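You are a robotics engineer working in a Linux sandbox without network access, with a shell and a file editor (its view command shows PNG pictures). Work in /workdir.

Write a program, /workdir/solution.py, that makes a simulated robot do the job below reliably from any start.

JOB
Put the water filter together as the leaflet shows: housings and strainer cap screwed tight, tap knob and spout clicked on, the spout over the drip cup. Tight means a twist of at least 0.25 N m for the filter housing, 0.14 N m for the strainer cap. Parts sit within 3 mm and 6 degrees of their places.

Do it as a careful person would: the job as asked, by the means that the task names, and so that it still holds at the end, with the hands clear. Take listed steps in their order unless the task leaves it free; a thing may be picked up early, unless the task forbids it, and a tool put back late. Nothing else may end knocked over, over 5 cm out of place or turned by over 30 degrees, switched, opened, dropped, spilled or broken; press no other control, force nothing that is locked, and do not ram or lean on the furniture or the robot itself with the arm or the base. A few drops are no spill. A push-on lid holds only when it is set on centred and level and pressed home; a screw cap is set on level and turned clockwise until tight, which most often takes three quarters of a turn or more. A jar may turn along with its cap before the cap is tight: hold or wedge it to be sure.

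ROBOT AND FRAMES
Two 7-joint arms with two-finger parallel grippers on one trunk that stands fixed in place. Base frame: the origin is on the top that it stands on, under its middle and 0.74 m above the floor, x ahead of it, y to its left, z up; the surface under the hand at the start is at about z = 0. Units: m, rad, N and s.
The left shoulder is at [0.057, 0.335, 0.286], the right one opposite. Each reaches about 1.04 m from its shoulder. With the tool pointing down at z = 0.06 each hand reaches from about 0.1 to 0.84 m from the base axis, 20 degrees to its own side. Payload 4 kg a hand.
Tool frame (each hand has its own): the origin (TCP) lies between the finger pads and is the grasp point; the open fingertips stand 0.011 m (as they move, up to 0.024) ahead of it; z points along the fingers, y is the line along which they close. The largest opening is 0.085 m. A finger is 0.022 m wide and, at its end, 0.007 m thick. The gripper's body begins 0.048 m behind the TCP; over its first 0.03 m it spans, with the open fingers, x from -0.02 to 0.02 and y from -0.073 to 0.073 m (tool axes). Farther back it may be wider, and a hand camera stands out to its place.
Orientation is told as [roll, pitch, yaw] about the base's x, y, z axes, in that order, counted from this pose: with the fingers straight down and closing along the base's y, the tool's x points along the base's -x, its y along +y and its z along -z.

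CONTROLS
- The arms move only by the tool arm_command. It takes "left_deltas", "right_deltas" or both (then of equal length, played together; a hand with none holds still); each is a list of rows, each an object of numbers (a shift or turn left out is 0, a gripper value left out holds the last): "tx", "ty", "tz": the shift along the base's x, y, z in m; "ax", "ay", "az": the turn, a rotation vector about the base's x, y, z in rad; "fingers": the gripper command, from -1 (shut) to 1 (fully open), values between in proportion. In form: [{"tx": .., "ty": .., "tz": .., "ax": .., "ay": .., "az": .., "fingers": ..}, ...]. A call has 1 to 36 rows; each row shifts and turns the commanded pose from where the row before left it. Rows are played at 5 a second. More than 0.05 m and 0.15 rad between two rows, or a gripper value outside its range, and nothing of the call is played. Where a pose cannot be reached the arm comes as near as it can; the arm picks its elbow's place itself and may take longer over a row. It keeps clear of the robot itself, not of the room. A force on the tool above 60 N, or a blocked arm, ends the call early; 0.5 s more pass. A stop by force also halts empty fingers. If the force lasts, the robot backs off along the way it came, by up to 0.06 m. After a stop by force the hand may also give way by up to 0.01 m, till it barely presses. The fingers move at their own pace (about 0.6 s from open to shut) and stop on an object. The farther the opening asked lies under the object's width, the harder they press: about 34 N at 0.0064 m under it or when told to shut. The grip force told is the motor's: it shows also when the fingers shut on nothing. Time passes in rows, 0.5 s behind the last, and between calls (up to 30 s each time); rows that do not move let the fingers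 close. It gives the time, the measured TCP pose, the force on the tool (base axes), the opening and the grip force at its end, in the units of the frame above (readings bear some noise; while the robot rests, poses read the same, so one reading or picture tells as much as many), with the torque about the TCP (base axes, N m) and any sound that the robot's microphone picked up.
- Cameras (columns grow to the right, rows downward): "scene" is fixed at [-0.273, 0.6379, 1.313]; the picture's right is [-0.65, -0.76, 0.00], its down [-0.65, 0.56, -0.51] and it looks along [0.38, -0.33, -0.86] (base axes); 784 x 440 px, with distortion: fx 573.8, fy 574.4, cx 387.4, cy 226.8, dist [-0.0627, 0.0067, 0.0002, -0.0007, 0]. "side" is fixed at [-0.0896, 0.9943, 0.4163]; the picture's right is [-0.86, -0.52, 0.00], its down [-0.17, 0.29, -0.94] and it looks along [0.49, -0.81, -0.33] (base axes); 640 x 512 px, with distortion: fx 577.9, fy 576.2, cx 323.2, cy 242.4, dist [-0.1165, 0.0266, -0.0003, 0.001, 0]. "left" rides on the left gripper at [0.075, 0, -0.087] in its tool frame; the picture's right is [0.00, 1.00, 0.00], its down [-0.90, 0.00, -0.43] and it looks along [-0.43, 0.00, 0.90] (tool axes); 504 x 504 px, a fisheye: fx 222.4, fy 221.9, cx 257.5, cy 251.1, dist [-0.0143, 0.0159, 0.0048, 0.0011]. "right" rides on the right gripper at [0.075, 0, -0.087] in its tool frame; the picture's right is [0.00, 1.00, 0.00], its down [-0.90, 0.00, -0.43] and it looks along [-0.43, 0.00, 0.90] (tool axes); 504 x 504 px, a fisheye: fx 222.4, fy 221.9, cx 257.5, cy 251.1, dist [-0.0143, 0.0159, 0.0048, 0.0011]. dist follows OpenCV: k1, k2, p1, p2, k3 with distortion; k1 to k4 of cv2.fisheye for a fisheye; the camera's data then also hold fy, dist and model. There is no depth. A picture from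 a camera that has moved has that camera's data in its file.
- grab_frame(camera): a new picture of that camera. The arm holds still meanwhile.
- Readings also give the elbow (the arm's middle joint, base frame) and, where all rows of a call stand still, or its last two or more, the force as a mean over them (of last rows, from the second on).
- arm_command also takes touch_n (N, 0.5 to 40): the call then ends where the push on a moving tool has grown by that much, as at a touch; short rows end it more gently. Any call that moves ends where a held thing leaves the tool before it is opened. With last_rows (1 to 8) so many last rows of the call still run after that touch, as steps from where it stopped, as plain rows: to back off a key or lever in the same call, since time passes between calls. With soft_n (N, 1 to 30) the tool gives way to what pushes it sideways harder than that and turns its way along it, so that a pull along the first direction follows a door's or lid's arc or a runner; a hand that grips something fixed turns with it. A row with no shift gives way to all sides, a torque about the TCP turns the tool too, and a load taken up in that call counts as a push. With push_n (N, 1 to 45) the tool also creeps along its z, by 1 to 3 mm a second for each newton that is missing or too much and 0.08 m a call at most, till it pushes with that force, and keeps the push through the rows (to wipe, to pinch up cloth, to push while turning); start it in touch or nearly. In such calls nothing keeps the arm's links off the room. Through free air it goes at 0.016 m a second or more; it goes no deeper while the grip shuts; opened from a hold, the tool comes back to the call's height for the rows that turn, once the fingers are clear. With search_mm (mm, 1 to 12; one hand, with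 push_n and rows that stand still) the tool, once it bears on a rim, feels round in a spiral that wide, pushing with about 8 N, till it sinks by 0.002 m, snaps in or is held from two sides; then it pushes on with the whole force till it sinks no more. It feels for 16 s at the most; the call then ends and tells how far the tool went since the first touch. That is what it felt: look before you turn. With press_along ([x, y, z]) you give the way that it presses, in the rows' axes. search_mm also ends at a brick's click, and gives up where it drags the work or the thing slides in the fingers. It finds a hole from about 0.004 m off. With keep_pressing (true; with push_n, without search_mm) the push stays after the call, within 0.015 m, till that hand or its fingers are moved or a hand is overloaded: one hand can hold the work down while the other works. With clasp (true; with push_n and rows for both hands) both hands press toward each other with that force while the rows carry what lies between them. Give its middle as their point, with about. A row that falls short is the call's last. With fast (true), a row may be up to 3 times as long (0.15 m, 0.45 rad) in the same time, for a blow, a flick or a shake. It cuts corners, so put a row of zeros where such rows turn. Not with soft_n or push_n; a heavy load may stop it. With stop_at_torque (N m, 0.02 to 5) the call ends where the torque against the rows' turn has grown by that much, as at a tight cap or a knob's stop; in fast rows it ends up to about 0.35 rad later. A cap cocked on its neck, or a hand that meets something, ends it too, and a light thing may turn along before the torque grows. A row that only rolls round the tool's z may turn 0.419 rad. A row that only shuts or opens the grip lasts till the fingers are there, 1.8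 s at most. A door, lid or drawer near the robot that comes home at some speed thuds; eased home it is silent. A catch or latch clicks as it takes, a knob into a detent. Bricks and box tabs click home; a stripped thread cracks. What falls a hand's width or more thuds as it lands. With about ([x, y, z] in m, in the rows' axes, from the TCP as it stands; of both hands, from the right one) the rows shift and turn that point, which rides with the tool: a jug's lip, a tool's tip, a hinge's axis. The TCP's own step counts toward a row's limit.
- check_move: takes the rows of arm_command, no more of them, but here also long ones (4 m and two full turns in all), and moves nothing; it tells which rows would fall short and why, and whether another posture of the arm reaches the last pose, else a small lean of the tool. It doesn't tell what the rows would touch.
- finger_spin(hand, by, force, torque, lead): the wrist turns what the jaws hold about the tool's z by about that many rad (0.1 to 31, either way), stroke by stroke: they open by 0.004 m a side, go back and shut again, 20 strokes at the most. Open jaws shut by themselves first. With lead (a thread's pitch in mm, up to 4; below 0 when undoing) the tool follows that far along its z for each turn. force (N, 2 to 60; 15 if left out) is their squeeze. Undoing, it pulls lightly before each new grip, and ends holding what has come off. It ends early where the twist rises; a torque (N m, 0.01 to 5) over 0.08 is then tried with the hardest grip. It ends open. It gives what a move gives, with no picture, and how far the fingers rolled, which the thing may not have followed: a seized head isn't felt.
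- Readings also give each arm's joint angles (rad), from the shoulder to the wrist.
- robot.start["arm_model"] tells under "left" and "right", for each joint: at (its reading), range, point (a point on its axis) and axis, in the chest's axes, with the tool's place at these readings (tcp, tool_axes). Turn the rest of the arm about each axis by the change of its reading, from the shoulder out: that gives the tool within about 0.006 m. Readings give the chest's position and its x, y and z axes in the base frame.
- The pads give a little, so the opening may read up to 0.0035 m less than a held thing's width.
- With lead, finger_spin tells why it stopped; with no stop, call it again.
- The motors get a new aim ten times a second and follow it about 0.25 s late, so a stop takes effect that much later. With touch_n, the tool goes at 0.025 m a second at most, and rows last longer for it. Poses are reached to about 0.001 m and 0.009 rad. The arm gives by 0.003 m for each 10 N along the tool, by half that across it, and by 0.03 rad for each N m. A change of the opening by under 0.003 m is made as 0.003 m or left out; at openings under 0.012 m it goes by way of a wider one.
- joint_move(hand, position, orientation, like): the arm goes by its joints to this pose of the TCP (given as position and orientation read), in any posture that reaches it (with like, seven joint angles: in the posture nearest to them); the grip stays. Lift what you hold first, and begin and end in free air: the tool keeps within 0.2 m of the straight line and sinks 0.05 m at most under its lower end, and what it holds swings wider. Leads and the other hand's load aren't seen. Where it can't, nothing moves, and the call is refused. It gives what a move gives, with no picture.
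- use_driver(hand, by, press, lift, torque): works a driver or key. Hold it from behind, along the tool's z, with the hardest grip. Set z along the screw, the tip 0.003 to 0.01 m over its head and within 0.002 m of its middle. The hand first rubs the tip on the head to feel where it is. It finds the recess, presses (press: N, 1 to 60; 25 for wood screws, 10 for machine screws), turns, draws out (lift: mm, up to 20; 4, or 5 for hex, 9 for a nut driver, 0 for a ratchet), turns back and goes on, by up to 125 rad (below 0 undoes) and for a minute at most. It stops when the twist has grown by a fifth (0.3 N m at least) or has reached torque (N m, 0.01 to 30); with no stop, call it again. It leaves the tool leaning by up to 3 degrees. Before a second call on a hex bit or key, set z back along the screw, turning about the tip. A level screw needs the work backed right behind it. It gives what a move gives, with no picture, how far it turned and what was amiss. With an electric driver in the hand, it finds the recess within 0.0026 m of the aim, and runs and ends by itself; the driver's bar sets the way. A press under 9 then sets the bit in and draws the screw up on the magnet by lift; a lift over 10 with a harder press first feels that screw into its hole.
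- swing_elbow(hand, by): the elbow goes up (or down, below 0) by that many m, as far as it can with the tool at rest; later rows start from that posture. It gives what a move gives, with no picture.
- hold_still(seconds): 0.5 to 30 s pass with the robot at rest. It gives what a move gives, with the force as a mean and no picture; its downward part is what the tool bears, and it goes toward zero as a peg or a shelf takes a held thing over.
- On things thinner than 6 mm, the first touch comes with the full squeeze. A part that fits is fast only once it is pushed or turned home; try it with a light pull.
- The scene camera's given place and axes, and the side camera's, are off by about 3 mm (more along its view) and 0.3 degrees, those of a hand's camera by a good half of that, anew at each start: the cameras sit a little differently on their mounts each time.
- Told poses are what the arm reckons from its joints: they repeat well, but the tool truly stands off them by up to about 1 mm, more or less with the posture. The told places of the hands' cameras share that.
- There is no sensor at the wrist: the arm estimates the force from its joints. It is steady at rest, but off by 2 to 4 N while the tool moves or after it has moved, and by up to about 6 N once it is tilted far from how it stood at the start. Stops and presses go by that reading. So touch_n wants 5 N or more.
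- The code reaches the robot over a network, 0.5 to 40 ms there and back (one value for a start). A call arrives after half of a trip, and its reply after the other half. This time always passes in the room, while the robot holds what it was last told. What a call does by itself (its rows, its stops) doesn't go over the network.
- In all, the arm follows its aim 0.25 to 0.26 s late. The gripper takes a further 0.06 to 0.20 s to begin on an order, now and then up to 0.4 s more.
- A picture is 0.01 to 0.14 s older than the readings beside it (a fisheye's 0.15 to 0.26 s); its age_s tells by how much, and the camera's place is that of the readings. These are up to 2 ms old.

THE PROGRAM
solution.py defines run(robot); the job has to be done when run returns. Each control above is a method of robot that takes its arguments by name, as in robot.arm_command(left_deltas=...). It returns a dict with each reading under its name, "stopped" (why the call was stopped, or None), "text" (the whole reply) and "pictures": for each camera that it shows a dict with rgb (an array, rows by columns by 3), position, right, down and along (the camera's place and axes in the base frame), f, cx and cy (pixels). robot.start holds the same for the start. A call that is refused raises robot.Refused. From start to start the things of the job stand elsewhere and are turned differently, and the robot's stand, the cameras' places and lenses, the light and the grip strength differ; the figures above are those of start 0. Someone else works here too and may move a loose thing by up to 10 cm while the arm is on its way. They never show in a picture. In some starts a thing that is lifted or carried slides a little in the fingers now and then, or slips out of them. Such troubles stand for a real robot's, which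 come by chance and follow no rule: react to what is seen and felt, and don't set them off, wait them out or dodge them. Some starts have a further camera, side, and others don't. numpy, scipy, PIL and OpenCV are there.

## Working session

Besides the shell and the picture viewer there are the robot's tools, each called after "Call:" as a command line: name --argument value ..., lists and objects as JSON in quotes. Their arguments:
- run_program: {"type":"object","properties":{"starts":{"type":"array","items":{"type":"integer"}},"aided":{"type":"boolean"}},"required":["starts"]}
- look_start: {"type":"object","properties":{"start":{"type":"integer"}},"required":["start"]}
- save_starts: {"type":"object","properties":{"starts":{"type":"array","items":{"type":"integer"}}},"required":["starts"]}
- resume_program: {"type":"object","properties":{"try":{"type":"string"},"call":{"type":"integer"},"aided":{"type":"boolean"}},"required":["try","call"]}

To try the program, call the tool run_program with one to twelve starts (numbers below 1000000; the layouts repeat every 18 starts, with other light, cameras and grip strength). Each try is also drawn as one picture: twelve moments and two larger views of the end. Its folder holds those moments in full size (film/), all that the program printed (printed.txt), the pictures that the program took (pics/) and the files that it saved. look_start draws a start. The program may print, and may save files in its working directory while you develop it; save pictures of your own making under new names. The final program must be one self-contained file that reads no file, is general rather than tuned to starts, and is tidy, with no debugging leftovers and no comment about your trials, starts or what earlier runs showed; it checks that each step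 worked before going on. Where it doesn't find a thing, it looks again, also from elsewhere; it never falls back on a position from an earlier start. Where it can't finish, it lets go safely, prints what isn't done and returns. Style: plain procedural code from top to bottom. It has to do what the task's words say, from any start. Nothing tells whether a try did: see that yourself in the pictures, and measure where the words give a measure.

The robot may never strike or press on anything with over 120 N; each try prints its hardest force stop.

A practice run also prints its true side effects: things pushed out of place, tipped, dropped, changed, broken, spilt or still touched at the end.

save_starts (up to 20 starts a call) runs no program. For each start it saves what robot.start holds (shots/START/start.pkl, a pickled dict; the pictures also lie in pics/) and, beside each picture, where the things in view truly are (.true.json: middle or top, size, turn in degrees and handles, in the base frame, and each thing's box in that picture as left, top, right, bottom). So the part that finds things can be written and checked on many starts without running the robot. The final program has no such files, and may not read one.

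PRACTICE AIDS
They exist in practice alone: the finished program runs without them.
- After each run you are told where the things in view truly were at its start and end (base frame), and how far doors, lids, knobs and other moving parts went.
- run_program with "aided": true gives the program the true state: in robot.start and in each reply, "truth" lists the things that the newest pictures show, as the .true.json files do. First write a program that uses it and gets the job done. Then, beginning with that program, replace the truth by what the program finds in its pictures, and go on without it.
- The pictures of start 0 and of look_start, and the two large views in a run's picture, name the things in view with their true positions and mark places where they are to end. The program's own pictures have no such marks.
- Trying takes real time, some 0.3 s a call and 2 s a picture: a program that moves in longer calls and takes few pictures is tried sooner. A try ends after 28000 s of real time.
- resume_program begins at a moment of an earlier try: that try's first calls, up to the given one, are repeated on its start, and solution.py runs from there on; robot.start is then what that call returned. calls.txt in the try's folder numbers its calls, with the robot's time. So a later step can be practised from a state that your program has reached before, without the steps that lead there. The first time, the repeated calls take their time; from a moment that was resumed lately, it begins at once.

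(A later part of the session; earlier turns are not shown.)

Call:
run_program --starts '[36,37,39,40,41,42,43,44,45,46,47,49]' --aided true

```text
start 36: the program ran to its end; ended at 662 s after 385 calls; force stops 0; side effects: none; picture: runs/025_start36/film.png
truly, at the start (base frame, m): water filter base middle [0.334, 0.061, 0.029], turned -79.0 degrees; sealing ring middle [0.25, 0.46, 0.015], turned -90.0 degrees; sediment cartridge middle [0.382, 0.346, 0.052], turned -55.0 degrees; sealing ring middle [0.25, 0.372, 0.015], turned -90.0 degrees; carbon cartridge middle [0.413, -0.25, 0.052], turned 2.0 degrees; sealing ring middle [0.228, -0.208, 0.015], turned -85.0 degrees; mineral cartridge middle [0.4, 0.455, 0.052], turned -56.0 degrees; mesh strainer middle [0.392, 0.526, 0.016], turned -93.0 degrees; drip cup middle [0.55, -0.222, 0.012], turned 90.0 degrees; filter housing middle [0.586, 0.382, 0.027], turned -34.0 degrees; filter housing middle [0.138, 0.477, 0.027], turned -111.0 degrees; filter housing middle [0.383, -0.453, 0.027], turned -33.0 degrees; strainer cap middle [0.179, 0.16, 0.015], turned 72.0 degrees; spout middle [0.389, -0.31, 0.071], turned -85.0 degrees; tap knob middle [0.366, -0.262, 0.015], turned 9.0 degrees; water filter leaflet middle [0.603, 0.064, 0.133], turned -89.0 degrees
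truly, at the end (base frame, m): water filter base middle [0.331, 0.06, 0.029], turned -80.0 degrees; sealing ring middle [0.371, 0.027, 0.039], turned -80.0 degrees; sediment cartridge middle [0.382, 0.346, 0.052], turned -55.0 degrees; sealing ring middle [0.346, 0.185, 0.039], turned -19.0 degrees; carbon cartridge middle [0.413, -0.251, 0.052], turned 2.0 degrees; sealing ring middle [0.358, 0.106, 0.039], turned -97.0 degrees; mineral cartridge middle [0.4, 0.455, 0.052], turned -56.0 degrees; mesh strainer middle [0.392, 0.526, 0.016], turned -93.0 degrees; drip cup middle [0.55, -0.222, 0.012], turned 90.0 degrees; filter housing middle [0.586, 0.382, 0.027], turned -34.0 degrees; filter housing middle [0.138, 0.477, 0.027], turned -111.0 degrees; filter housing middle [0.383, -0.453, 0.027], turned -33.0 degrees; strainer cap middle [0.179, 0.16, 0.015], turned 72.0 degrees; spout middle [0.357, -0.067, 0.104], turned -80.0 degrees; tap knob middle [0.366, -0.262, 0.015], turned 9.0 degrees
The water filter is put together.
sim 662 s, cpu 54 s, 177 MB, 385 calls

start 37: the program ran to its end; ended at 712 s after 381 calls; force stops 0; side effects: none; picture: runs/025_start37/film.png
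truly, at the start (base frame, m): water filter base middle [0.35, 0.067, 0.029], turned -92.0 degrees; sealing ring middle [0.248, 0.452, 0.015], turned -93.0 degrees; sediment cartridge middle [0.312, 0.388, 0.052], turned 48.0 degrees; sealing ring middle [0.243, 0.365, 0.015], turned -93.0 degrees; carbon cartridge middle [0.286, -0.382, 0.052], turned 104.0 degrees; sealing ring middle [0.257, -0.239, 0.015], turned -89.0 degrees; mineral cartridge middle [0.19, 0.547, 0.048], turned 38.0 degrees; mesh strainer middle [0.172, 0.455, 0.008], turned -114.0 degrees; drip cup middle [0.176, -0.005, 0.012], turned -17.0 degrees; filter housing middle [0.295, 0.579, 0.027], turned 141.0 degrees; filter housing middle [0.579, 0.353, 0.027], turned 75.0 degrees; filter housing middle [0.153, -0.177, 0.027], turned -89.0 degrees; strainer cap middle [0.176, 0.138, 0.015], turned -67.0 degrees; spout middle [0.411, -0.351, 0.071], turned -89.0 degrees; tap knob middle [0.328, -0.282, 0.015], turned 17.0 degrees; water filter leaflet middle [0.592, 0.06, 0.133], turned -90.0 degrees
truly, at the end (base frame, m): water filter base middle [0.35, 0.067, 0.029], turned -92.0 degrees; sealing ring middle [0.382, 0.027, 0.039], turned -155.0 degrees; sediment cartridge middle [0.311, 0.388, 0.052], turned 48.0 degrees; sealing ring middle [0.388, 0.186, 0.039], turned -41.0 degrees; carbon cartridge middle [0.285, -0.382, 0.052], turned 104.0 degrees; sealing ring middle [0.384, 0.106, 0.039], turned -100.0 degrees; mineral cartridge middle [0.19, 0.547, 0.048], turned 38.0 degrees; mesh strainer middle [0.172, 0.455, 0.008], turned -114.0 degrees; drip cup middle [0.176, -0.005, 0.012], turned -17.0 degrees; filter housing middle [0.295, 0.579, 0.027], turned 141.0 degrees;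 filter housing middle [0.579, 0.353, 0.027], turned 75.0 degrees; filter housing middle [0.153, -0.177, 0.027], turned -89.0 degrees; strainer cap middle [0.176, 0.138, 0.015], turned -67.0 degrees; spout middle [0.32, -0.105, 0.026], turned 99.0 degrees; tap knob middle [0.328, -0.282, 0.015], turned 17.0 degrees; water filter leaflet middle [0.592, 0.06, 0.133], turned -90.0 degrees
debug time limit
sim 712 s, cpu 86 s, 200 MB, 382 calls

start 39: the program ran to its end; ended at 435 s after 245 calls; force stops 0; side effects: none; picture: runs/025_start39/film.png
truly, at the start (base frame, m): water filter base middle [0.343, -0.148, 0.029], turned -87.0 degrees; sealing ring middle [0.242, 0.25, 0.015], turned -88.0 degrees; sediment cartridge middle [0.343, 0.197, 0.052], turned -175.0 degrees; sealing ring middle [0.245, 0.162, 0.015], turned -88.0 degrees; carbon cartridge middle [0.202, -0.227, 0.048], turned -155.0 degrees; sealing ring middle [0.25, -0.415, 0.015], turned -90.0 degrees; mineral cartridge middle [0.174, -0.12, 0.048], turned -4.0 degrees; mesh strainer middle [0.454, 0.096, 0.02], turned -42.0 degrees; drip cup middle [0.299, -0.541, 0.016], turned -115.0 degrees; filter housing middle [0.211, 0.367, 0.027], turned -34.0 degrees; filter housing middle [0.384, 0.37, 0.027], turned -1.0 degrees; filter housing middle [0.31, -0.665, 0.027], turned -14.0 degrees; strainer cap middle [0.406, 0.257, 0.019], turned -25.0 degrees; spout middle [0.403, -0.53, 0.071], turned -90.0 degrees; tap knob middle [0.371, -0.467, 0.015], turned 4.0 degrees; water filter leaflet middle [0.603, -0.087, 0.133], turned -89.0 degrees
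truly, at the end (base frame, m): water filter base middle [0.343, -0.148, 0.029], turned -87.0 degrees; sealing ring middle [0.375, -0.107, 0.039], turned 150.0 degrees; sediment cartridge middle [0.343, 0.197, 0.052], turned -175.0 degrees; sealing ring middle [0.371, -0.027, 0.039], turned -63.0 degrees; carbon cartridge middle [0.202, -0.227, 0.048], turned -155.0 degrees; sealing ring middle [0.38, -0.187, 0.039], turned -140.0 degrees; mineral cartridge middle [0.174, -0.12, 0.048], turned -4.0 degrees; mesh strainer middle [0.454, 0.096, 0.02], turned -42.0 degrees; drip cup middle [0.298, -0.541, 0.016], turned -115.0 degrees; filter housing middle [0.211, 0.367, 0.027], turned -34.0 degrees; filter housing middle [0.384, 0.37, 0.027], turned -1.0 degrees; filter housing middle [0.31, -0.665, 0.027], turned -14.0 degrees; strainer cap middle [0.406, 0.257, 0.019], turned -25.0 degrees; spout middle [0.354, -0.279, 0.104], turned -86.0 degrees; tap knob middle [0.371, -0.468, 0.015], turned 4.0 degrees
The water filter is put together.
sim 435 s, cpu 43 s, 170 MB, 245 calls

start 40: the program ran to its end; ended at 701 s after 403 calls; force stops 0; side effects: none; picture: runs/025_start40/film.png
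truly, at the start (base frame, m): water filter base middle [0.287, -0.172, 0.029], turned -88.0 degrees; sealing ring middle [0.193, 0.248, 0.015], turned -91.0 degrees; sediment cartridge middle [0.284, 0.172, 0.052], turned -91.0 degrees; sealing ring middle [0.191, 0.16, 0.015], turned -91.0 degrees; carbon cartridge middle [0.213, -0.635, 0.052], turned 150.0 degrees; sealing ring middle [0.175, -0.502, 0.015], turned -87.0 degrees; mineral cartridge middle [0.108, -0.032, 0.048], turned 41.0 degrees; mesh strainer middle [0.521, 0.227, 0.016], turned 33.0 degrees; drip cup middle [0.557, -0.558, 0.012], turned 136.0 degrees; filter housing middle [0.282, 0.347, 0.027], turned 170.0 degrees; filter housing middle [0.323, 0.256, 0.031], turned 152.0 degrees; filter housing middle [0.357, -0.541, 0.031], turned -171.0 degrees; strainer cap middle [0.162, -0.123, 0.015], turned 49.0 degrees; spout middle [0.334, -0.608, 0.071], turned -87.0 degrees; tap knob middle [0.263, -0.508, 0.015], turned -161.0 degrees; water filter leaflet middle [0.516, -0.204, 0.133], turned -89.0 degrees
truly, at the end (base frame, m): water filter base middle [0.287, -0.172, 0.029], turned -88.0 degrees; sealing ring middle [0.317, -0.052, 0.039], turned 168.0 degrees; sediment cartridge middle [0.284, 0.172, 0.052], turned -91.0 degrees; sealing ring middle [0.32, -0.132, 0.039], turned -57.0 degrees; carbon cartridge middle [0.211, -0.633, 0.052], turned 151.0 degrees; sealing ring middle [0.322, -0.21, 0.039], turned 144.0 degrees; mineral cartridge middle [0.108, -0.032, 0.048], turned 41.0 degrees; mesh strainer middle [0.521, 0.227, 0.016], turned 33.0 degrees; drip cup middle [0.557, -0.558, 0.012], turned 136.0 degrees; filter housing middle [0.282, 0.347, 0.027], turned 170.0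 degrees; filter housing middle [0.322, 0.259, 0.031], turned 98.0 degrees; filter housing middle [0.355, -0.538, 0.031], turned -170.0 degrees; strainer cap middle [0.162, -0.123, 0.015], turned 49.0 degrees; spout middle [0.242, -0.283, 0.027], turned -123.0 degrees; tap knob middle [0.26, -0.506, 0.015], turned -161.0 degrees; water filter leaflet middle [0.516, -0.204, 0.133], turned -89.0 degrees
debug time limit
sim 701 s, cpu 53 s, 177 MB, 404 calls

start 41: the program ran to its end; ended at 703 s after 378 calls; force stops 0; side effects: none; picture: runs/025_start41/film.png
truly, at the start (base frame, m): water filter base middle [0.342, -0.14, 0.029], turned -90.0 degrees; sealing ring middle [0.25, 0.26, 0.015], turned -90.0 degrees; sediment cartridge middle [0.354, 0.216, 0.052], turned 34.0 degrees; sealing ring middle [0.25, 0.172, 0.015], turned -90.0 degrees; carbon cartridge middle [0.187, -0.337, 0.048], turned -14.0 degrees; sealing ring middle [0.258, -0.449, 0.015], turned -91.0 degrees; mineral cartridge middle [0.087, 0.029, 0.048], turned 20.0 degrees; mesh strainer middle [0.552, 0.222, 0.016], turned 22.0 degrees; drip cup middle [0.166, -0.228, 0.012], turned -89.0 degrees; filter housing middle [0.156, -0.06, 0.027], turned 177.0 degrees; filter housing middle [0.406, 0.225, 0.031], turned -143.0 degrees; filter housing middle [0.438, -0.48, 0.031], turned -177.0 degrees; strainer cap middle [0.451, 0.131, 0.019], turned 32.0 degrees; spout middle [0.409, -0.567, 0.071], turned -91.0 degrees; tap knob middle [0.361, -0.505, 0.015], turned -114.0 degrees; water filter leaflet middle [0.595, -0.13, 0.133], turned -91.0 degrees
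truly, at the end (base frame, m): water filter base middle [0.342, -0.14, 0.029], turned -90.0 degrees; sealing ring middle [0.375, -0.099, 0.039], turned 146.0 degrees; sediment cartridge middle [0.354, 0.216, 0.052], turned 34.0 degrees; sealing ring middle [0.375, -0.02, 0.039], turned -72.0 degrees; carbon cartridge middle [0.187, -0.337, 0.048], turned -14.0 degrees; sealing ring middle [0.376, -0.179, 0.039], turned -80.0 degrees; mineral cartridge middle [0.087, 0.029, 0.048], turned 20.0 degrees; mesh strainer middle [0.552, 0.222, 0.016], turned 22.0 degrees; drip cup middle [0.166, -0.228, 0.012], turned -89.0 degrees; filter housing middle [0.156, -0.06, 0.027], turned 177.0 degrees; filter housing middle [0.406, 0.225, 0.031], turned -143.0 degrees; filter housing middle [0.438, -0.48, 0.031], turned -177.0 degrees; strainer cap middle [0.451, 0.131, 0.019], turned 32.0 degrees; spout middle [0.311, -0.195, 0.046], turned 0.0 degrees; tap knob middle [0.361, -0.505, 0.015], turned -114.0 degrees; water filter leaflet middle [0.595, -0.13, 0.133], turned -91.0 degrees
debug time limit
sim 703 s, cpu 53 s, 177 MB, 379 calls

start 42: the program ran to its end; ended at 702 s after 372 calls; force stops 0; side effects: none; picture: runs/025_start42/film.png
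truly, at the start (base frame, m): water filter base middle [0.295, -0.163, 0.029], turned 178.0 degrees; sealing ring middle [0.25, 0.26, 0.015], turned -90.0 degrees; sediment cartridge middle [0.319, 0.213, 0.052], turned 40.0 degrees; sealing ring middle [0.25, 0.172, 0.015], turned -90.0 degrees; carbon cartridge middle [0.267, -0.495, 0.052], turned 45.0 degrees; sealing ring middle [0.25, -0.415, 0.015], turned -90.0 degrees; mineral cartridge middle [0.43, 0.12, 0.052], turned 162.0 degrees; mesh strainer middle [0.392, -0.021, 0.016], turned -121.0 degrees; drip cup middle [0.556, -0.521, 0.012], turned 163.0 degrees; filter housing middle [0.408, 0.373, 0.027], turned 172.0 degrees; filter housing middle [0.302, 0.0, 0.027], turned 125.0 degrees; filter housing middle [0.383, -0.67, 0.027], turned 39.0 degrees; strainer cap middle [0.3, 0.376, 0.015], turned 3.0 degrees; spout middle [0.403, -0.53, 0.071], turned -90.0 degrees; tap knob middle [0.336, -0.418, 0.015], turned 12.0 degrees; water filter leaflet middle [0.592, -0.14, 0.133], turned -90.0 degrees
truly, at the end (base frame, m): water filter base middle [0.295, -0.163, 0.029], turned 178.0 degrees; sealing ring middle [0.413, -0.202, 0.039], turned 142.0 degrees; sediment cartridge middle [0.319, 0.213, 0.052], turned 40.0 degrees; sealing ring middle [0.253, -0.196, 0.039], turned 170.0 degrees; carbon cartridge middle [0.267, -0.495, 0.052], turned 45.0 degrees; sealing ring middle [0.334, -0.198, 0.039], turned -134.0 degrees; mineral cartridge middle [0.43, 0.12, 0.052], turned 162.0 degrees; mesh strainer middle [0.392, -0.021, 0.016], turned -121.0 degrees; drip cup middle [0.556, -0.521, 0.012], turned 163.0 degrees; filter housing middle [0.408, 0.373, 0.027], turned 172.0 degrees; filter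 housing middle [0.302, 0.0, 0.027], turned 125.0 degrees; filter housing middle [0.383, -0.67, 0.027], turned 39.0 degrees; strainer cap middle [0.3, 0.376, 0.015], turned 3.0 degrees; spout middle [0.165, -0.163, 0.104], turned 177.0 degrees; tap knob middle [0.336, -0.418, 0.015], turned 12.0 degrees
The water filter is put together.
sim 702 s, cpu 49 s, 177 MB, 372 calls

start 43: the program ran to its end; ended at 695 s after 361 calls; force stops 0; side effects: none; picture: runs/025_start43/film.png
truly, at the start (base frame, m): water filter base middle [0.289, -0.021, 0.029], turned 90.0 degrees; sealing ring middle [0.25, 0.36, 0.015], turned -90.0 degrees; sediment cartridge middle [0.331, 0.316, 0.052], turned -77.0 degrees; sealing ring middle [0.25, 0.272, 0.015], turned -90.0 degrees; carbon cartridge middle [0.222, -0.431, 0.052], turned 64.0 degrees; sealing ring middle [0.246, -0.308, 0.015], turned -89.0 degrees; mineral cartridge middle [0.443, 0.084, 0.048], turned 4.0 degrees; mesh strainer middle [0.472, 0.455, 0.016], turned -25.0 degrees; drip cup middle [0.319, -0.502, 0.012], turned 93.0 degrees; filter housing middle [0.076, 0.152, 0.027], turned 64.0 degrees; filter housing middle [0.405, 0.264, 0.031], turned 2.0 degrees; filter housing middle [0.333, -0.303, 0.031], turned -102.0 degrees; strainer cap middle [0.376, 0.479, 0.015], turned 58.0 degrees; spout middle [0.401, -0.419, 0.071], turned -89.0 degrees; tap knob middle [0.289, -0.422, 0.015], turned 147.0 degrees; water filter leaflet middle [0.604, -0.071, 0.133], turned -89.0 degrees
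truly, at the end (base frame, m): water filter base middle [0.289, -0.021, 0.029], turned 90.0 degrees; sealing ring middle [0.256, -0.14, 0.039], turned 86.0 degrees; sediment cartridge middle [0.331, 0.316, 0.052], turned -77.0 degrees; sealing ring middle [0.255, 0.019, 0.039], turned -51.0 degrees; carbon cartridge middle [0.222, -0.431, 0.052], turned 64.0 degrees; sealing ring middle [0.255, -0.061, 0.039], turned -154.0 degrees; mineral cartridge middle [0.443, 0.084, 0.048], turned 4.0 degrees; mesh strainer middle [0.472, 0.455, 0.016], turned -25.0 degrees; drip cup middle [0.319, -0.502, 0.012], turned 93.0 degrees; filter housing middle [0.076, 0.152, 0.027], turned 64.0 degrees; filter housing middle [0.405, 0.264, 0.031], turned 88.0 degrees; filter housing middle [0.333, -0.303, 0.031], turned -102.0 degrees; strainer cap middle [0.376, 0.479, 0.015], turned 58.0 degrees; spout middle [0.264, 0.14, 0.035], turned -74.0 degrees; tap knob middle [0.289, -0.422, 0.015], turned 147.0 degrees
Not fitted: spout
sim 695 s, cpu 74 s, 176 MB, 361 calls

start 44: the program ran to its end; ended at 703 s after 378 calls; force stops 0; side effects: none; picture: runs/025_start44/film.png
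truly, at the start (base frame, m): water filter base middle [0.352, -0.013, 0.029], turned -91.0 degrees; sealing ring middle [0.25, 0.36, 0.015], turned -90.0 degrees; sediment cartridge middle [0.348, 0.297, 0.052], turned -104.0 degrees; sealing ring middle [0.25, 0.272, 0.015], turned -90.0 degrees; carbon cartridge middle [0.548, -0.328, 0.048], turned -166.0 degrees; sealing ring middle [0.25, -0.315, 0.015], turned -90.0 degrees; mineral cartridge middle [0.603, 0.309, 0.048], turned 40.0 degrees; mesh strainer middle [0.297, 0.201, 0.02], turned 171.0 degrees; drip cup middle [0.149, -0.263, 0.012], turned 48.0 degrees; filter housing middle [0.424, 0.292, 0.031], turned -178.0 degrees; filter housing middle [0.397, 0.433, 0.027], turned 0.0 degrees; filter housing middle [0.409, -0.394, 0.031], turned -88.0 degrees; strainer cap middle [0.2, -0.11, 0.015], turned 86.0 degrees; spout middle [0.403, -0.43, 0.071], turned -90.0 degrees; tap knob middle [0.342, -0.332, 0.015], turned -74.0 degrees; water filter leaflet middle [0.6, -0.041, 0.133], turned -89.0 degrees
truly, at the end (base frame, m): water filter base middle [0.352, -0.013, 0.029], turned -91.0 degrees; sealing ring middle [0.386, -0.054, 0.039], turned 170.0 degrees; sediment cartridge middle [0.348, 0.297, 0.052], turned -104.0 degrees; sealing ring middle [0.386, 0.027, 0.039], turned -72.0 degrees; carbon cartridge middle [0.548, -0.328, 0.048], turned -166.0 degrees; sealing ring middle [0.388, 0.108, 0.039], turned -94.0 degrees; mineral cartridge middle [0.603, 0.309, 0.048], turned 40.0 degrees; mesh strainer middle [0.297, 0.201, 0.02], turned 171.0 degrees; drip cup middle [0.149, -0.263, 0.012], turned 48.0 degrees; filter housing middle [0.424, 0.292, 0.031], turned 179.0 degrees; filter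 housing middle [0.397, 0.433, 0.027], turned 0.0 degrees; filter housing middle [0.409, -0.395, 0.031], turned -88.0 degrees; strainer cap middle [0.2, -0.11, 0.015], turned 86.0 degrees; spout middle [0.373, -0.1, 0.055], turned 13.0 degrees; tap knob middle [0.342, -0.332, 0.015], turned -74.0 degrees; spout tray middle [0.342, -0.37, 0.011], turned -90.0 degrees
debug time limit
sim 703 s, cpu 76 s, 201 MB, 379 calls

start 45: the program ran to its end; ended at 642 s after 329 calls; force stops 0; side effects: none; picture: runs/025_start45/film.png
truly, at the start (base frame, m): water filter base middle [0.337, -0.166, 0.029], turned 91.0 degrees; sealing ring middle [0.25, 0.26, 0.015], turned -90.0 degrees; sediment cartridge middle [0.327, 0.168, 0.052], turned 170.0 degrees; sealing ring middle [0.25, 0.172, 0.015], turned -90.0 degrees; carbon cartridge middle [0.176, -0.253, 0.048], turned -171.0 degrees; sealing ring middle [0.25, -0.415, 0.015], turned -90.0 degrees; mineral cartridge middle [0.502, 0.229, 0.048], turned 78.0 degrees; mesh strainer middle [0.342, 0.039, 0.016], turned 174.0 degrees; drip cup middle [0.236, -0.495, 0.016], turned 31.0 degrees; filter housing middle [0.373, 0.372, 0.027], turned -167.0 degrees; filter housing middle [0.146, 0.026, 0.027], turned 112.0 degrees; filter housing middle [0.521, -0.643, 0.027], turned -56.0 degrees; strainer cap middle [0.173, -0.159, 0.015], turned -117.0 degrees; spout middle [0.403, -0.53, 0.071], turned -90.0 degrees; tap knob middle [0.342, -0.47, 0.015], turned -90.0 degrees; cartridge tray middle [0.342, 0.19, 0.006], turned -90.0 degrees
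truly, at the end (base frame, m): water filter base middle [0.337, -0.166, 0.029], turned 91.0 degrees; sealing ring middle [0.304, -0.288, 0.039], turned -5.0 degrees; sediment cartridge middle [0.327, 0.168, 0.052], turned 170.0 degrees; sealing ring middle [0.302, -0.207, 0.039], turned -180.0 degrees; carbon cartridge middle [0.176, -0.253, 0.048], turned -171.0 degrees; sealing ring middle [0.302, -0.127, 0.039], turned -63.0 degrees; mineral cartridge middle [0.502, 0.229, 0.048], turned 78.0 degrees; mesh strainer middle [0.342, 0.039, 0.016], turned 174.0 degrees; drip cup middle [0.236, -0.495, 0.016], turned 31.0 degrees; filter housing middle [0.373, 0.372, 0.027], turned -167.0 degrees; filter housing middle [0.146, 0.026, 0.027], turned 112.0 degrees; filter housing middle [0.521, -0.643, 0.027], turned -56.0 degrees; strainer cap middle [0.173, -0.159, 0.015], turned -117.0 degrees; spout middle [0.33, -0.04, 0.104], turned 85.0 degrees; tap knob middle [0.342, -0.47, 0.015], turned -90.0 degrees
The water filter is put together.
sim 642 s, cpu 54 s, 177 MB, 329 calls

start 46: the program ran to its end; ended at 703 s after 389 calls; force stops 0; side effects: none; picture: runs/025_start46/film.png
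truly, at the start (base frame, m): water filter base middle [0.29, -0.172, 0.029], turned 174.0 degrees; sealing ring middle [0.25, 0.26, 0.015], turned -90.0 degrees; sediment cartridge middle [0.342, 0.185, 0.052], turned -90.0 degrees; sealing ring middle [0.25, 0.172, 0.015], turned -90.0 degrees; carbon cartridge middle [0.276, -0.371, 0.048], turned 97.0 degrees; sealing ring middle [0.199, -0.46, 0.015], turned -80.0 degrees; mineral cartridge middle [0.256, -0.002, 0.048], turned 8.0 degrees; mesh strainer middle [0.29, 0.339, 0.016], turned 178.0 degrees; drip cup middle [0.348, -0.323, 0.012], turned 170.0 degrees; filter housing middle [0.452, 0.157, 0.031], turned -87.0 degrees; filter housing middle [0.356, 0.001, 0.027], turned 61.0 degrees; filter housing middle [0.406, -0.465, 0.031], turned 16.0 degrees; strainer cap middle [0.56, 0.302, 0.015], turned 148.0 degrees; spout middle [0.368, -0.548, 0.071], turned -80.0 degrees; tap knob middle [0.321, -0.47, 0.015], turned -123.0 degrees; water filter leaflet middle [0.589, -0.156, 0.133], turned -87.0 degrees
truly, at the end (base frame, m): water filter base middle [0.29, -0.172, 0.029], turned 174.0 degrees; sealing ring middle [0.326, -0.21, 0.039], turned 145.0 degrees; sediment cartridge middle [0.342, 0.185, 0.052], turned -90.0 degrees; sealing ring middle [0.406, -0.22, 0.039], turned -96.0 degrees; carbon cartridge middle [0.276, -0.371, 0.048], turned 97.0 degrees; sealing ring middle [0.246, -0.201, 0.039], turned -6.0 degrees; mineral cartridge middle [0.256, -0.002, 0.048], turned 8.0 degrees; mesh strainer middle [0.29, 0.339, 0.016], turned 178.0 degrees; drip cup middle [0.348, -0.323, 0.012], turned 170.0 degrees; filter housing middle [0.452, 0.157, 0.031], turned -87.0 degrees; filter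 housing middle [0.356, 0.001, 0.027], turned 61.0 degrees; filter housing middle [0.406, -0.465, 0.031], turned 16.0 degrees; strainer cap middle [0.56, 0.302, 0.015], turned 148.0 degrees; spout middle [0.159, -0.149, 0.061], turned 177.0 degrees; tap knob middle [0.321, -0.47, 0.015], turned -123.0 degrees
debug time limit
sim 703 s, cpu 76 s, 198 MB, 390 calls

start 47: the program ran to its end; ended at 701 s after 382 calls; force stops 0; side effects: none; picture: runs/025_start47/film.png
truly, at the start (base frame, m): water filter base middle [0.335, -0.141, 0.029], turned -88.0 degrees; sealing ring middle [0.25, 0.26, 0.015], turned -90.0 degrees; sediment cartridge middle [0.334, 0.237, 0.052], turned 71.0 degrees; sealing ring middle [0.25, 0.172, 0.015], turned -90.0 degrees; carbon cartridge middle [0.538, -0.541, 0.048], turned -123.0 degrees; sealing ring middle [0.25, -0.415, 0.015], turned -90.0 degrees; mineral cartridge middle [0.412, 0.129, 0.052], turned -48.0 degrees; mesh strainer middle [0.442, 0.194, 0.02], turned -121.0 degrees; drip cup middle [0.11, -0.535, 0.012], turned 131.0 degrees; filter housing middle [0.59, 0.192, 0.027], turned 37.0 degrees; filter housing middle [0.423, 0.253, 0.031], turned -98.0 degrees; filter housing middle [0.159, -0.223, 0.027], turned -39.0 degrees; strainer cap middle [0.306, 0.386, 0.015], turned -47.0 degrees; spout middle [0.403, -0.53, 0.071], turned -90.0 degrees; tap knob middle [0.365, -0.473, 0.015], turned -81.0 degrees; water filter leaflet middle [0.601, -0.159, 0.133], turned -89.0 degrees
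truly, at the end (base frame, m): water filter base middle [0.335, -0.141, 0.029], turned -88.0 degrees; sealing ring middle [0.368, -0.101, 0.039], turned 156.0 degrees; sediment cartridge middle [0.334, 0.237, 0.052], turned 71.0 degrees; sealing ring middle [0.366, -0.021, 0.039], turned -64.0 degrees; carbon cartridge middle [0.538, -0.541, 0.048], turned -123.0 degrees; sealing ring middle [0.371, -0.179, 0.039], turned -132.0 degrees; mineral cartridge middle [0.412, 0.129, 0.052], turned -48.0 degrees; mesh strainer middle [0.442, 0.194, 0.02], turned -121.0 degrees; drip cup middle [0.11, -0.535, 0.012], turned 131.0 degrees; filter housing middle [0.59, 0.192, 0.027], turned 37.0 degrees; filter housing middle [0.423, 0.253, 0.031], turned -98.0 degrees; filter housing middle [0.159, -0.223, 0.027], turned -39.0 degrees; strainer cap middle [0.306, 0.386, 0.015], turned -47.0 degrees; spout middle [0.302, -0.318, 0.028], turned 37.0 degrees; tap knob middle [0.365, -0.473, 0.015], turned -81.0 degrees; cartridge tray middle [0.342, 0.19, 0.006], turned -90.0 degrees
debug time limit
sim 701 s, cpu 68 s, 174 MB, 383 calls

start 49: the program ran to its end; ended at 702 s after 393 calls; force stops 0; side effects: none; picture: runs/025_start49/film.png
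truly, at the start (base frame, m): water filter base middle [0.342, -0.174, 0.029], turned -91.0 degrees; sealing ring middle [0.22, 0.201, 0.015], turned -92.0 degrees; sediment cartridge middle [0.294, 0.094, 0.052], turned 7.0 degrees; sealing ring middle [0.218, 0.113, 0.015], turned -92.0 degrees; carbon cartridge middle [0.226, -0.584, 0.052], turned -151.0 degrees; sealing ring middle [0.25, -0.465, 0.015], turned -90.0 degrees; mineral cartridge middle [0.411, 0.145, 0.052], turned -172.0 degrees; mesh strainer middle [0.249, 0.035, 0.02], turned 19.0 degrees; drip cup middle [0.598, -0.448, 0.012], turned 55.0 degrees; filter housing middle [0.451, 0.291, 0.027], turned -11.0 degrees; filter housing middle [0.139, -0.115, 0.027], turned -4.0 degrees; filter housing middle [0.388, -0.687, 0.027], turned 164.0 degrees; strainer cap middle [0.516, 0.143, 0.015], turned 35.0 degrees; spout middle [0.403, -0.58, 0.071], turned -90.0 degrees; tap knob middle [0.285, -0.521, 0.015], turned 1.0 degrees; water filter leaflet middle [0.606, -0.186, 0.133], turned -90.0 degrees
truly, at the end (base frame, m): water filter base middle [0.342, -0.174, 0.029], turned -91.0 degrees; sealing ring middle [0.377, -0.135, 0.049], turned -85.0 degrees; sediment cartridge middle [0.294, 0.094, 0.052], turned 7.0 degrees; sealing ring middle [0.377, -0.055, 0.039], turned 138.0 degrees; carbon cartridge middle [0.226, -0.584, 0.052], turned -151.0 degrees; sealing ring middle [0.379, -0.135, 0.054], turned -151.0 degrees; mineral cartridge middle [0.411, 0.145, 0.052], turned -172.0 degrees; mesh strainer middle [0.249, 0.035, 0.02], turned 19.0 degrees; drip cup middle [0.598, -0.448, 0.012], turned 55.0 degrees; filter housing middle [0.451, 0.291, 0.027], turned -11.0 degrees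; filter housing middle [0.139, -0.115, 0.027], turned -4.0 degrees; filter housing middle [0.388, -0.687, 0.027], turned 164.0 degrees; strainer cap middle [0.516, 0.143, 0.015], turned 35.0 degrees; spout middle [0.403, -0.58, 0.071], turned -90.0 degrees; tap knob middle [0.285, -0.521, 0.015], turned 1.0 degrees; water filter leaflet middle [0.606, -0.186, 0.133], turned -90.0 degrees
debug time limit
sim 702 s, cpu 70 s, 178 MB, 394 calls
```

```bash
cd /workdir; cat dev/lg.sh dev/ev.sh; for k in 36 37 39 40 41 42 43 44 45 46 47 49; do echo "== $k"; grep -E "FAKE|follow_load.*spou|look_from_side|<set_down|<click_home|<put |<pick |HEARD" runs/025_start$k/log.txt | awk '/FAKE/{f=1} f' | grep -v ">look_from" | cut -c1-150 | head -14; done
```

```text
#!/bin/bash
# lg.sh RUN [from] [to] : compact log
grep -v "joint .*Tz [-0-9.]* w [-0-9.]*  $\|<route (\|LOOK" runs/$1/log.txt | awk -v a=${2:-0} -v b=${3:-99999} '/^ *[0-9]+\.[0-9] /{t=$1} t>=a && t<=b' | sed 's/ 1x\[0. 0. 0. 0. 0. 0.\]/ grip/; s/STOP: stopped in row \([0-9]*\) ([a-z]* hand): /STOP\1 /; s/the force on the tool changed.*/touch/; s/the torque grew.*/torque/; s/  */ /g; s/arm_c //' | cut -c1-${W:-190}
#!/bin/bash
# ev.sh RUN : notable events
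grep -v "advance\|calibrate_hand\|<route (\|LOOK" runs/$1/log.txt | grep "left the\|<pick False\|>put_aside\|>find_again\|>find_base_again\|<plan_nudge\|REFUSED\|<set_down False\|<screw False\|>survey\|<follow_parts [a-z]\|<put False\|<route None\|<find_parts (.*@\|<press_ring False\|<click_home False\|sits False\|follow_base False\|FORCED\|Traceback" | awk '$1>100' | sed 's/  */ /g; s/arm_c //; s/joint_move REFUSED/REFUSED/' | cut -c1-${W:-150}
== 36
 591.0  FAKE SLIDE 5.8 mm -2.0 deg
 609.3  <pick True  
 612.8   <follow_load False spou@[357. -66. 207.] err [-0.6 -0.3 -4.6] tilt 0.8/2 m0.25 
 612.8   <look_from_side ()  
 614.2   <follow_load False spou@[357. -66. 208.] err [-0.7 -1.2 -4.4] tilt 0.7/2 m0.28 
 624.8   <set_down True  
 626.5    #369 arm_c r 6x[0. 0. 0. 0. 0. 0.] {'push_n': 24, 'press_along': [0, 0, -1]} -> [395.2 -59.5 152.2] F [-3.3 -4.1 22.4] Tz 0.06 w 9.9  HEARD 
 626.5   <click_home True  
 631.6  <put True  
== 37
 483.3  FAKE SLIDE 11.0 mm 3.1 deg
 498.6  <pick True  
 502.8   <follow_load False spou@[351. -61. 218.] err [ 4.3 -1.1  7.8] tilt 0.3/3 m0.27 
 502.8   <look_from_side ()  
 504.2   <follow_load False spou@[351. -61. 218.] err [ 4.3 -1.1  7.8] tilt 0.3/3 m0.27 
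 531.2   <set_down False  
 534.9   <follow_load False spou@[351. -62. 217.] err [5.  6.3 4.3] tilt 0.1/7 m0.25 
 534.9   <look_from_side ()  
 536.2   <follow_load False spou@[351. -62. 217.] err [5.  6.3 4.4] tilt 0.1/7 m0.25 
 563.5   <set_down False  
 567.2   <follow_load False spou@[351. -61. 217.] err [6.9 3.8 2.4] tilt 0.1/9 m0.21 
 567.2   <look_from_side ()  
 568.5   <follow_load False spou@[351. -61. 217.] err [6.9 3.8 2.4] tilt 0.1/9 m0.22 
 579.3   <set_down True  
== 39
 361.6  FAKE SLIDE 9.0 mm 0.8 deg
 380.7  <pick True  
 384.2   <follow_load True spou@[ 356. -278.  211.] err [ 1.4 -0.2  1.3] tilt 0.3/1 m0.20 
 384.2   <look_from_side ()  
 385.6   <follow_load True spou@[ 356. -278.  211.] err [ 1.4 -0.3  1.3] tilt 0.3/1 m0.17 
 397.0   <set_down True  
 398.7    #229 arm_c r 6x[0. 0. 0. 0. 0. 0.] {'push_n': 24, 'press_along': [0, 0, -1]} -> [ 391.4 -276.3  156.9] F [-2.3 -2.2 24.6] Tz -0.09 w 10.0  H
 398.7   <click_home True  
 403.4  <put True  
== 40
 568.5  FAKE SLIDE 11.3 mm 3.8 deg
 585.3  <pick True  
 590.1   <follow_load False spou@[ 295. -302.  218.] err [0.6 2.8 7.9] tilt 0.3/5 m0.18 
 590.1   <look_from_side ()  
 591.5   <follow_load False spou@[ 295. -302.  218.] err [0.6 2.8 7.9] tilt 0.3/5 m0.18 
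 617.6   <set_down False  
 622.6   <follow_load False spou@[ 294. -302.  218.] err [ 0.1 -1.7  4.6] tilt 0.1/7 m0.19 
 622.6   <look_from_side ()  
 624.0   <follow_load False spou@[ 294. -302.  218.] err [ 0.2 -1.7  4.6] tilt 0.1/7 m0.17 
 651.3   <set_down False  
 656.3   <follow_load False spou@[ 295. -302.  218.] err [ 2.5 -3.5 -0.3] tilt 0.0/12 m0.28 
 656.3   <look_from_side ()  
 657.7   <follow_load False spou@[ 295. -302.  218.] err [ 2.5 -3.5 -0.3] tilt 0.0/12 m0.28 
 667.4   <set_down True  
== 41
 321.1  FAKE SLIDE 13.5 mm 5.2 deg
 337.0  <pick True  
 341.1   <follow_load False spou@[ 347. -269.  218.] err [ 3.7 -0.2  9.1] tilt 0.1/5 m0.27 
 341.1   <look_from_side ()  
 342.5   <follow_load False spou@[ 347. -269.  218.] err [ 3.7 -0.2  9.2] tilt 0.1/5 m0.26 
 368.7   <set_down False  
 372.4   <follow_load False spou@[ 346. -271.  218.] err [2.1 0.3 8.8] tilt 0.9/5 m0.17 
 372.4   <look_from_side ()  
 373.7   <follow_load False spou@[ 347. -270.  217.] err [2.8 1.2 8.1] tilt 0.1/5 m0.17 
 399.7   <set_down False  
 403.4   <follow_load False spou@[ 346. -269.  217.] err [ 1.5 -2.8  6.3] tilt 0.2/5 m0.20 
 403.4   <look_from_side ()  
 404.7   <follow_load False spou@[ 346. -269.  217.] err [ 1.5 -2.8  6.3] tilt 0.2/5 m0.18 
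 431.8   <set_down False  
== 42
 357.4  FAKE SLIDE 11.7 mm -1.2 deg
 376.7  <pick True  
 388.1   <follow_load True spou@[ 165. -163.  217.] err [-0.5  2.7 13.4] tilt 0.1/4 m0.28 
 388.1   <look_from_side ()  
 389.5   <follow_load True spou@[ 166. -164.  217.] err [-0.3  1.8 12.6] tilt 1.4/4 m0.24 
 416.6   <set_down False  
 421.3   <follow_load True spou@[ 165. -163.  219.] err [ 3.6  2.1 10.7] tilt 1.5/3 m0.23 
 421.3   <look_from_side ()  
 422.7   <follow_load True spou@[ 165. -163.  219.] err [ 3.6  2.1 10.7] tilt 1.5/3 m0.27 
 450.0   <set_down False  
 454.8   <follow_load True spou@[ 165. -164.  218.] err [ 0.   4.  11.3] tilt 0.4/5 m0.27 
 454.8   <look_from_side ()  
 456.2   <follow_load False spou@[ 165. -164.  218.] err [ 0.   4.  11.3] tilt 0.4/5 m0.27 
 483.5   <set_down False  
== 43
 361.7  FAKE SLIDE 10.5 mm -8.9 deg
 378.0  <pick True  
 384.8   <follow_load True spou@[283. 110. 218.] err [ 3.3 -0.5 15.1] tilt 0.1/9 m0.18 
 384.8   <look_from_side ()  
 386.1   <follow_load True spou@[283. 110. 218.] err [ 3.3 -0.5 15. ] tilt 0.1/9 m0.19 
 414.6   <set_down True  
 420.3   <click_home True  
 424.1  <put True  
== 44
 370.6  FAKE SLIDE 5.2 mm -4.7 deg
 386.0  <pick True  
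 390.0   <follow_load False spou@[ 354. -144.  218.] err [-1.7 -1.   7.8] tilt 0.1/4 m0.20 
 390.0   <look_from_side ()  
 391.4   <follow_load False spou@[ 354. -144.  218.] err [-1.7 -1.   7.8] tilt 0.1/4 m0.19 
 418.7   <set_down False  
 422.5   <follow_load False spou@[ 354. -144.  218.] err [-2.7  0.1  7.7] tilt 0.2/6 m0.21 
 422.5   <look_from_side ()  
 423.9   <follow_load True spou@[ 354. -144.  218.] err [-2.6  0.1  7.7] tilt 0.2/6 m0.21 
 451.2   <set_down False  
 455.1   <follow_load False spou@[ 353. -144.  218.] err [-2.7  0.2  7.8] tilt 0.3/7 m0.23 
 455.1   <look_from_side ()  
 456.4   <follow_load True spou@[ 353. -144.  218.] err [-2.8  0.2  7.6] tilt 0.3/7 m0.23 
 483.9   <set_down False  
== 45
 557.1  FAKE SLIDE 9.7 mm 0.6 deg
 575.6  <pick True  
 582.4   <follow_load True spou@[329. -36. 217.] err [-3.2 -0.3  7.1] tilt 1.6/1 m0.44 
 582.4   <look_from_side ()  
 583.6   <follow_load True spou@[329. -36. 217.] err [-2.9 -0.2  7.3] tilt 1.5/1 m0.43 
 612.0    #313 arm_c r 6x[  0.    0.  -10.3   0.    0.    0. ] {'touch_n': 6} -> [297.  -31.6 155.9] F [-1.  -3.1  2.7] Tz 0.16 w 9.9 STOP: stopped in
 612.0   <set_down True  
 612.0   <click_home True  
 615.9  <put True  
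== 46
 458.4  FAKE SLIDE 13.1 mm -8.2 deg
 478.0  <pick True  
 490.1   <follow_load False spou@[ 160. -163.  218.] err [ 1.2  6.9 16.8] tilt 0.1/8 m0.22 
 490.1   <look_from_side ()  
 491.5   <follow_load False spou@[ 160. -163.  218.] err [ 1.2  7.  16.8] tilt 0.1/8 m0.22 
 519.5   <set_down False  
 524.3   <follow_load False spou@[ 162. -161.  218.] err [ 1.8  7.6 13.7] tilt 0.2/8 m0.24 
 524.3   <look_from_side ()  
 525.7   <follow_load False spou@[ 162. -161.  218.] err [ 1.8  7.6 14.7] tilt 0.2/8 m0.24 
 536.5   <set_down True  
 542.1   <click_home True  
 546.2  <put True  [cpu 1.6]
== 47
 363.9  FAKE SLIDE 11.4 mm 4.9 deg
 383.9  <pick True  
 387.7   <follow_load True spou@[ 345. -271.  218.] err [3.5 0.8 6.6] tilt 0.2/5 m0.31 
 387.7   <look_from_side ()  
 389.1   <follow_load True spou@[ 345. -271.  218.] err [3.5 0.8 6.6] tilt 0.2/5 m0.32 
 415.3   <set_down False  
 419.0   <follow_load False spou@[ 344. -270.  218.] err [4.2 1.8 5.1] tilt 0.2/7 m0.34 
 419.0   <look_from_side ()  
 420.4   <follow_load False spou@[ 344. -270.  218.] err [4.2 1.9 5.1] tilt 0.2/7 m0.32 
 437.5   <set_down False  
 441.4   <follow_load False spou@[ 348. -269.  215.] err [9.5 4.4 0. ] tilt 4.0/10 m0.33 
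 441.4   <look_from_side ()  
 442.7   <follow_load False spou@[ 344. -270.  206.] err [ 6.4  3.1 -8.6] tilt 0.9/10 m0.30 
 453.3   <set_down True  
== 49
```

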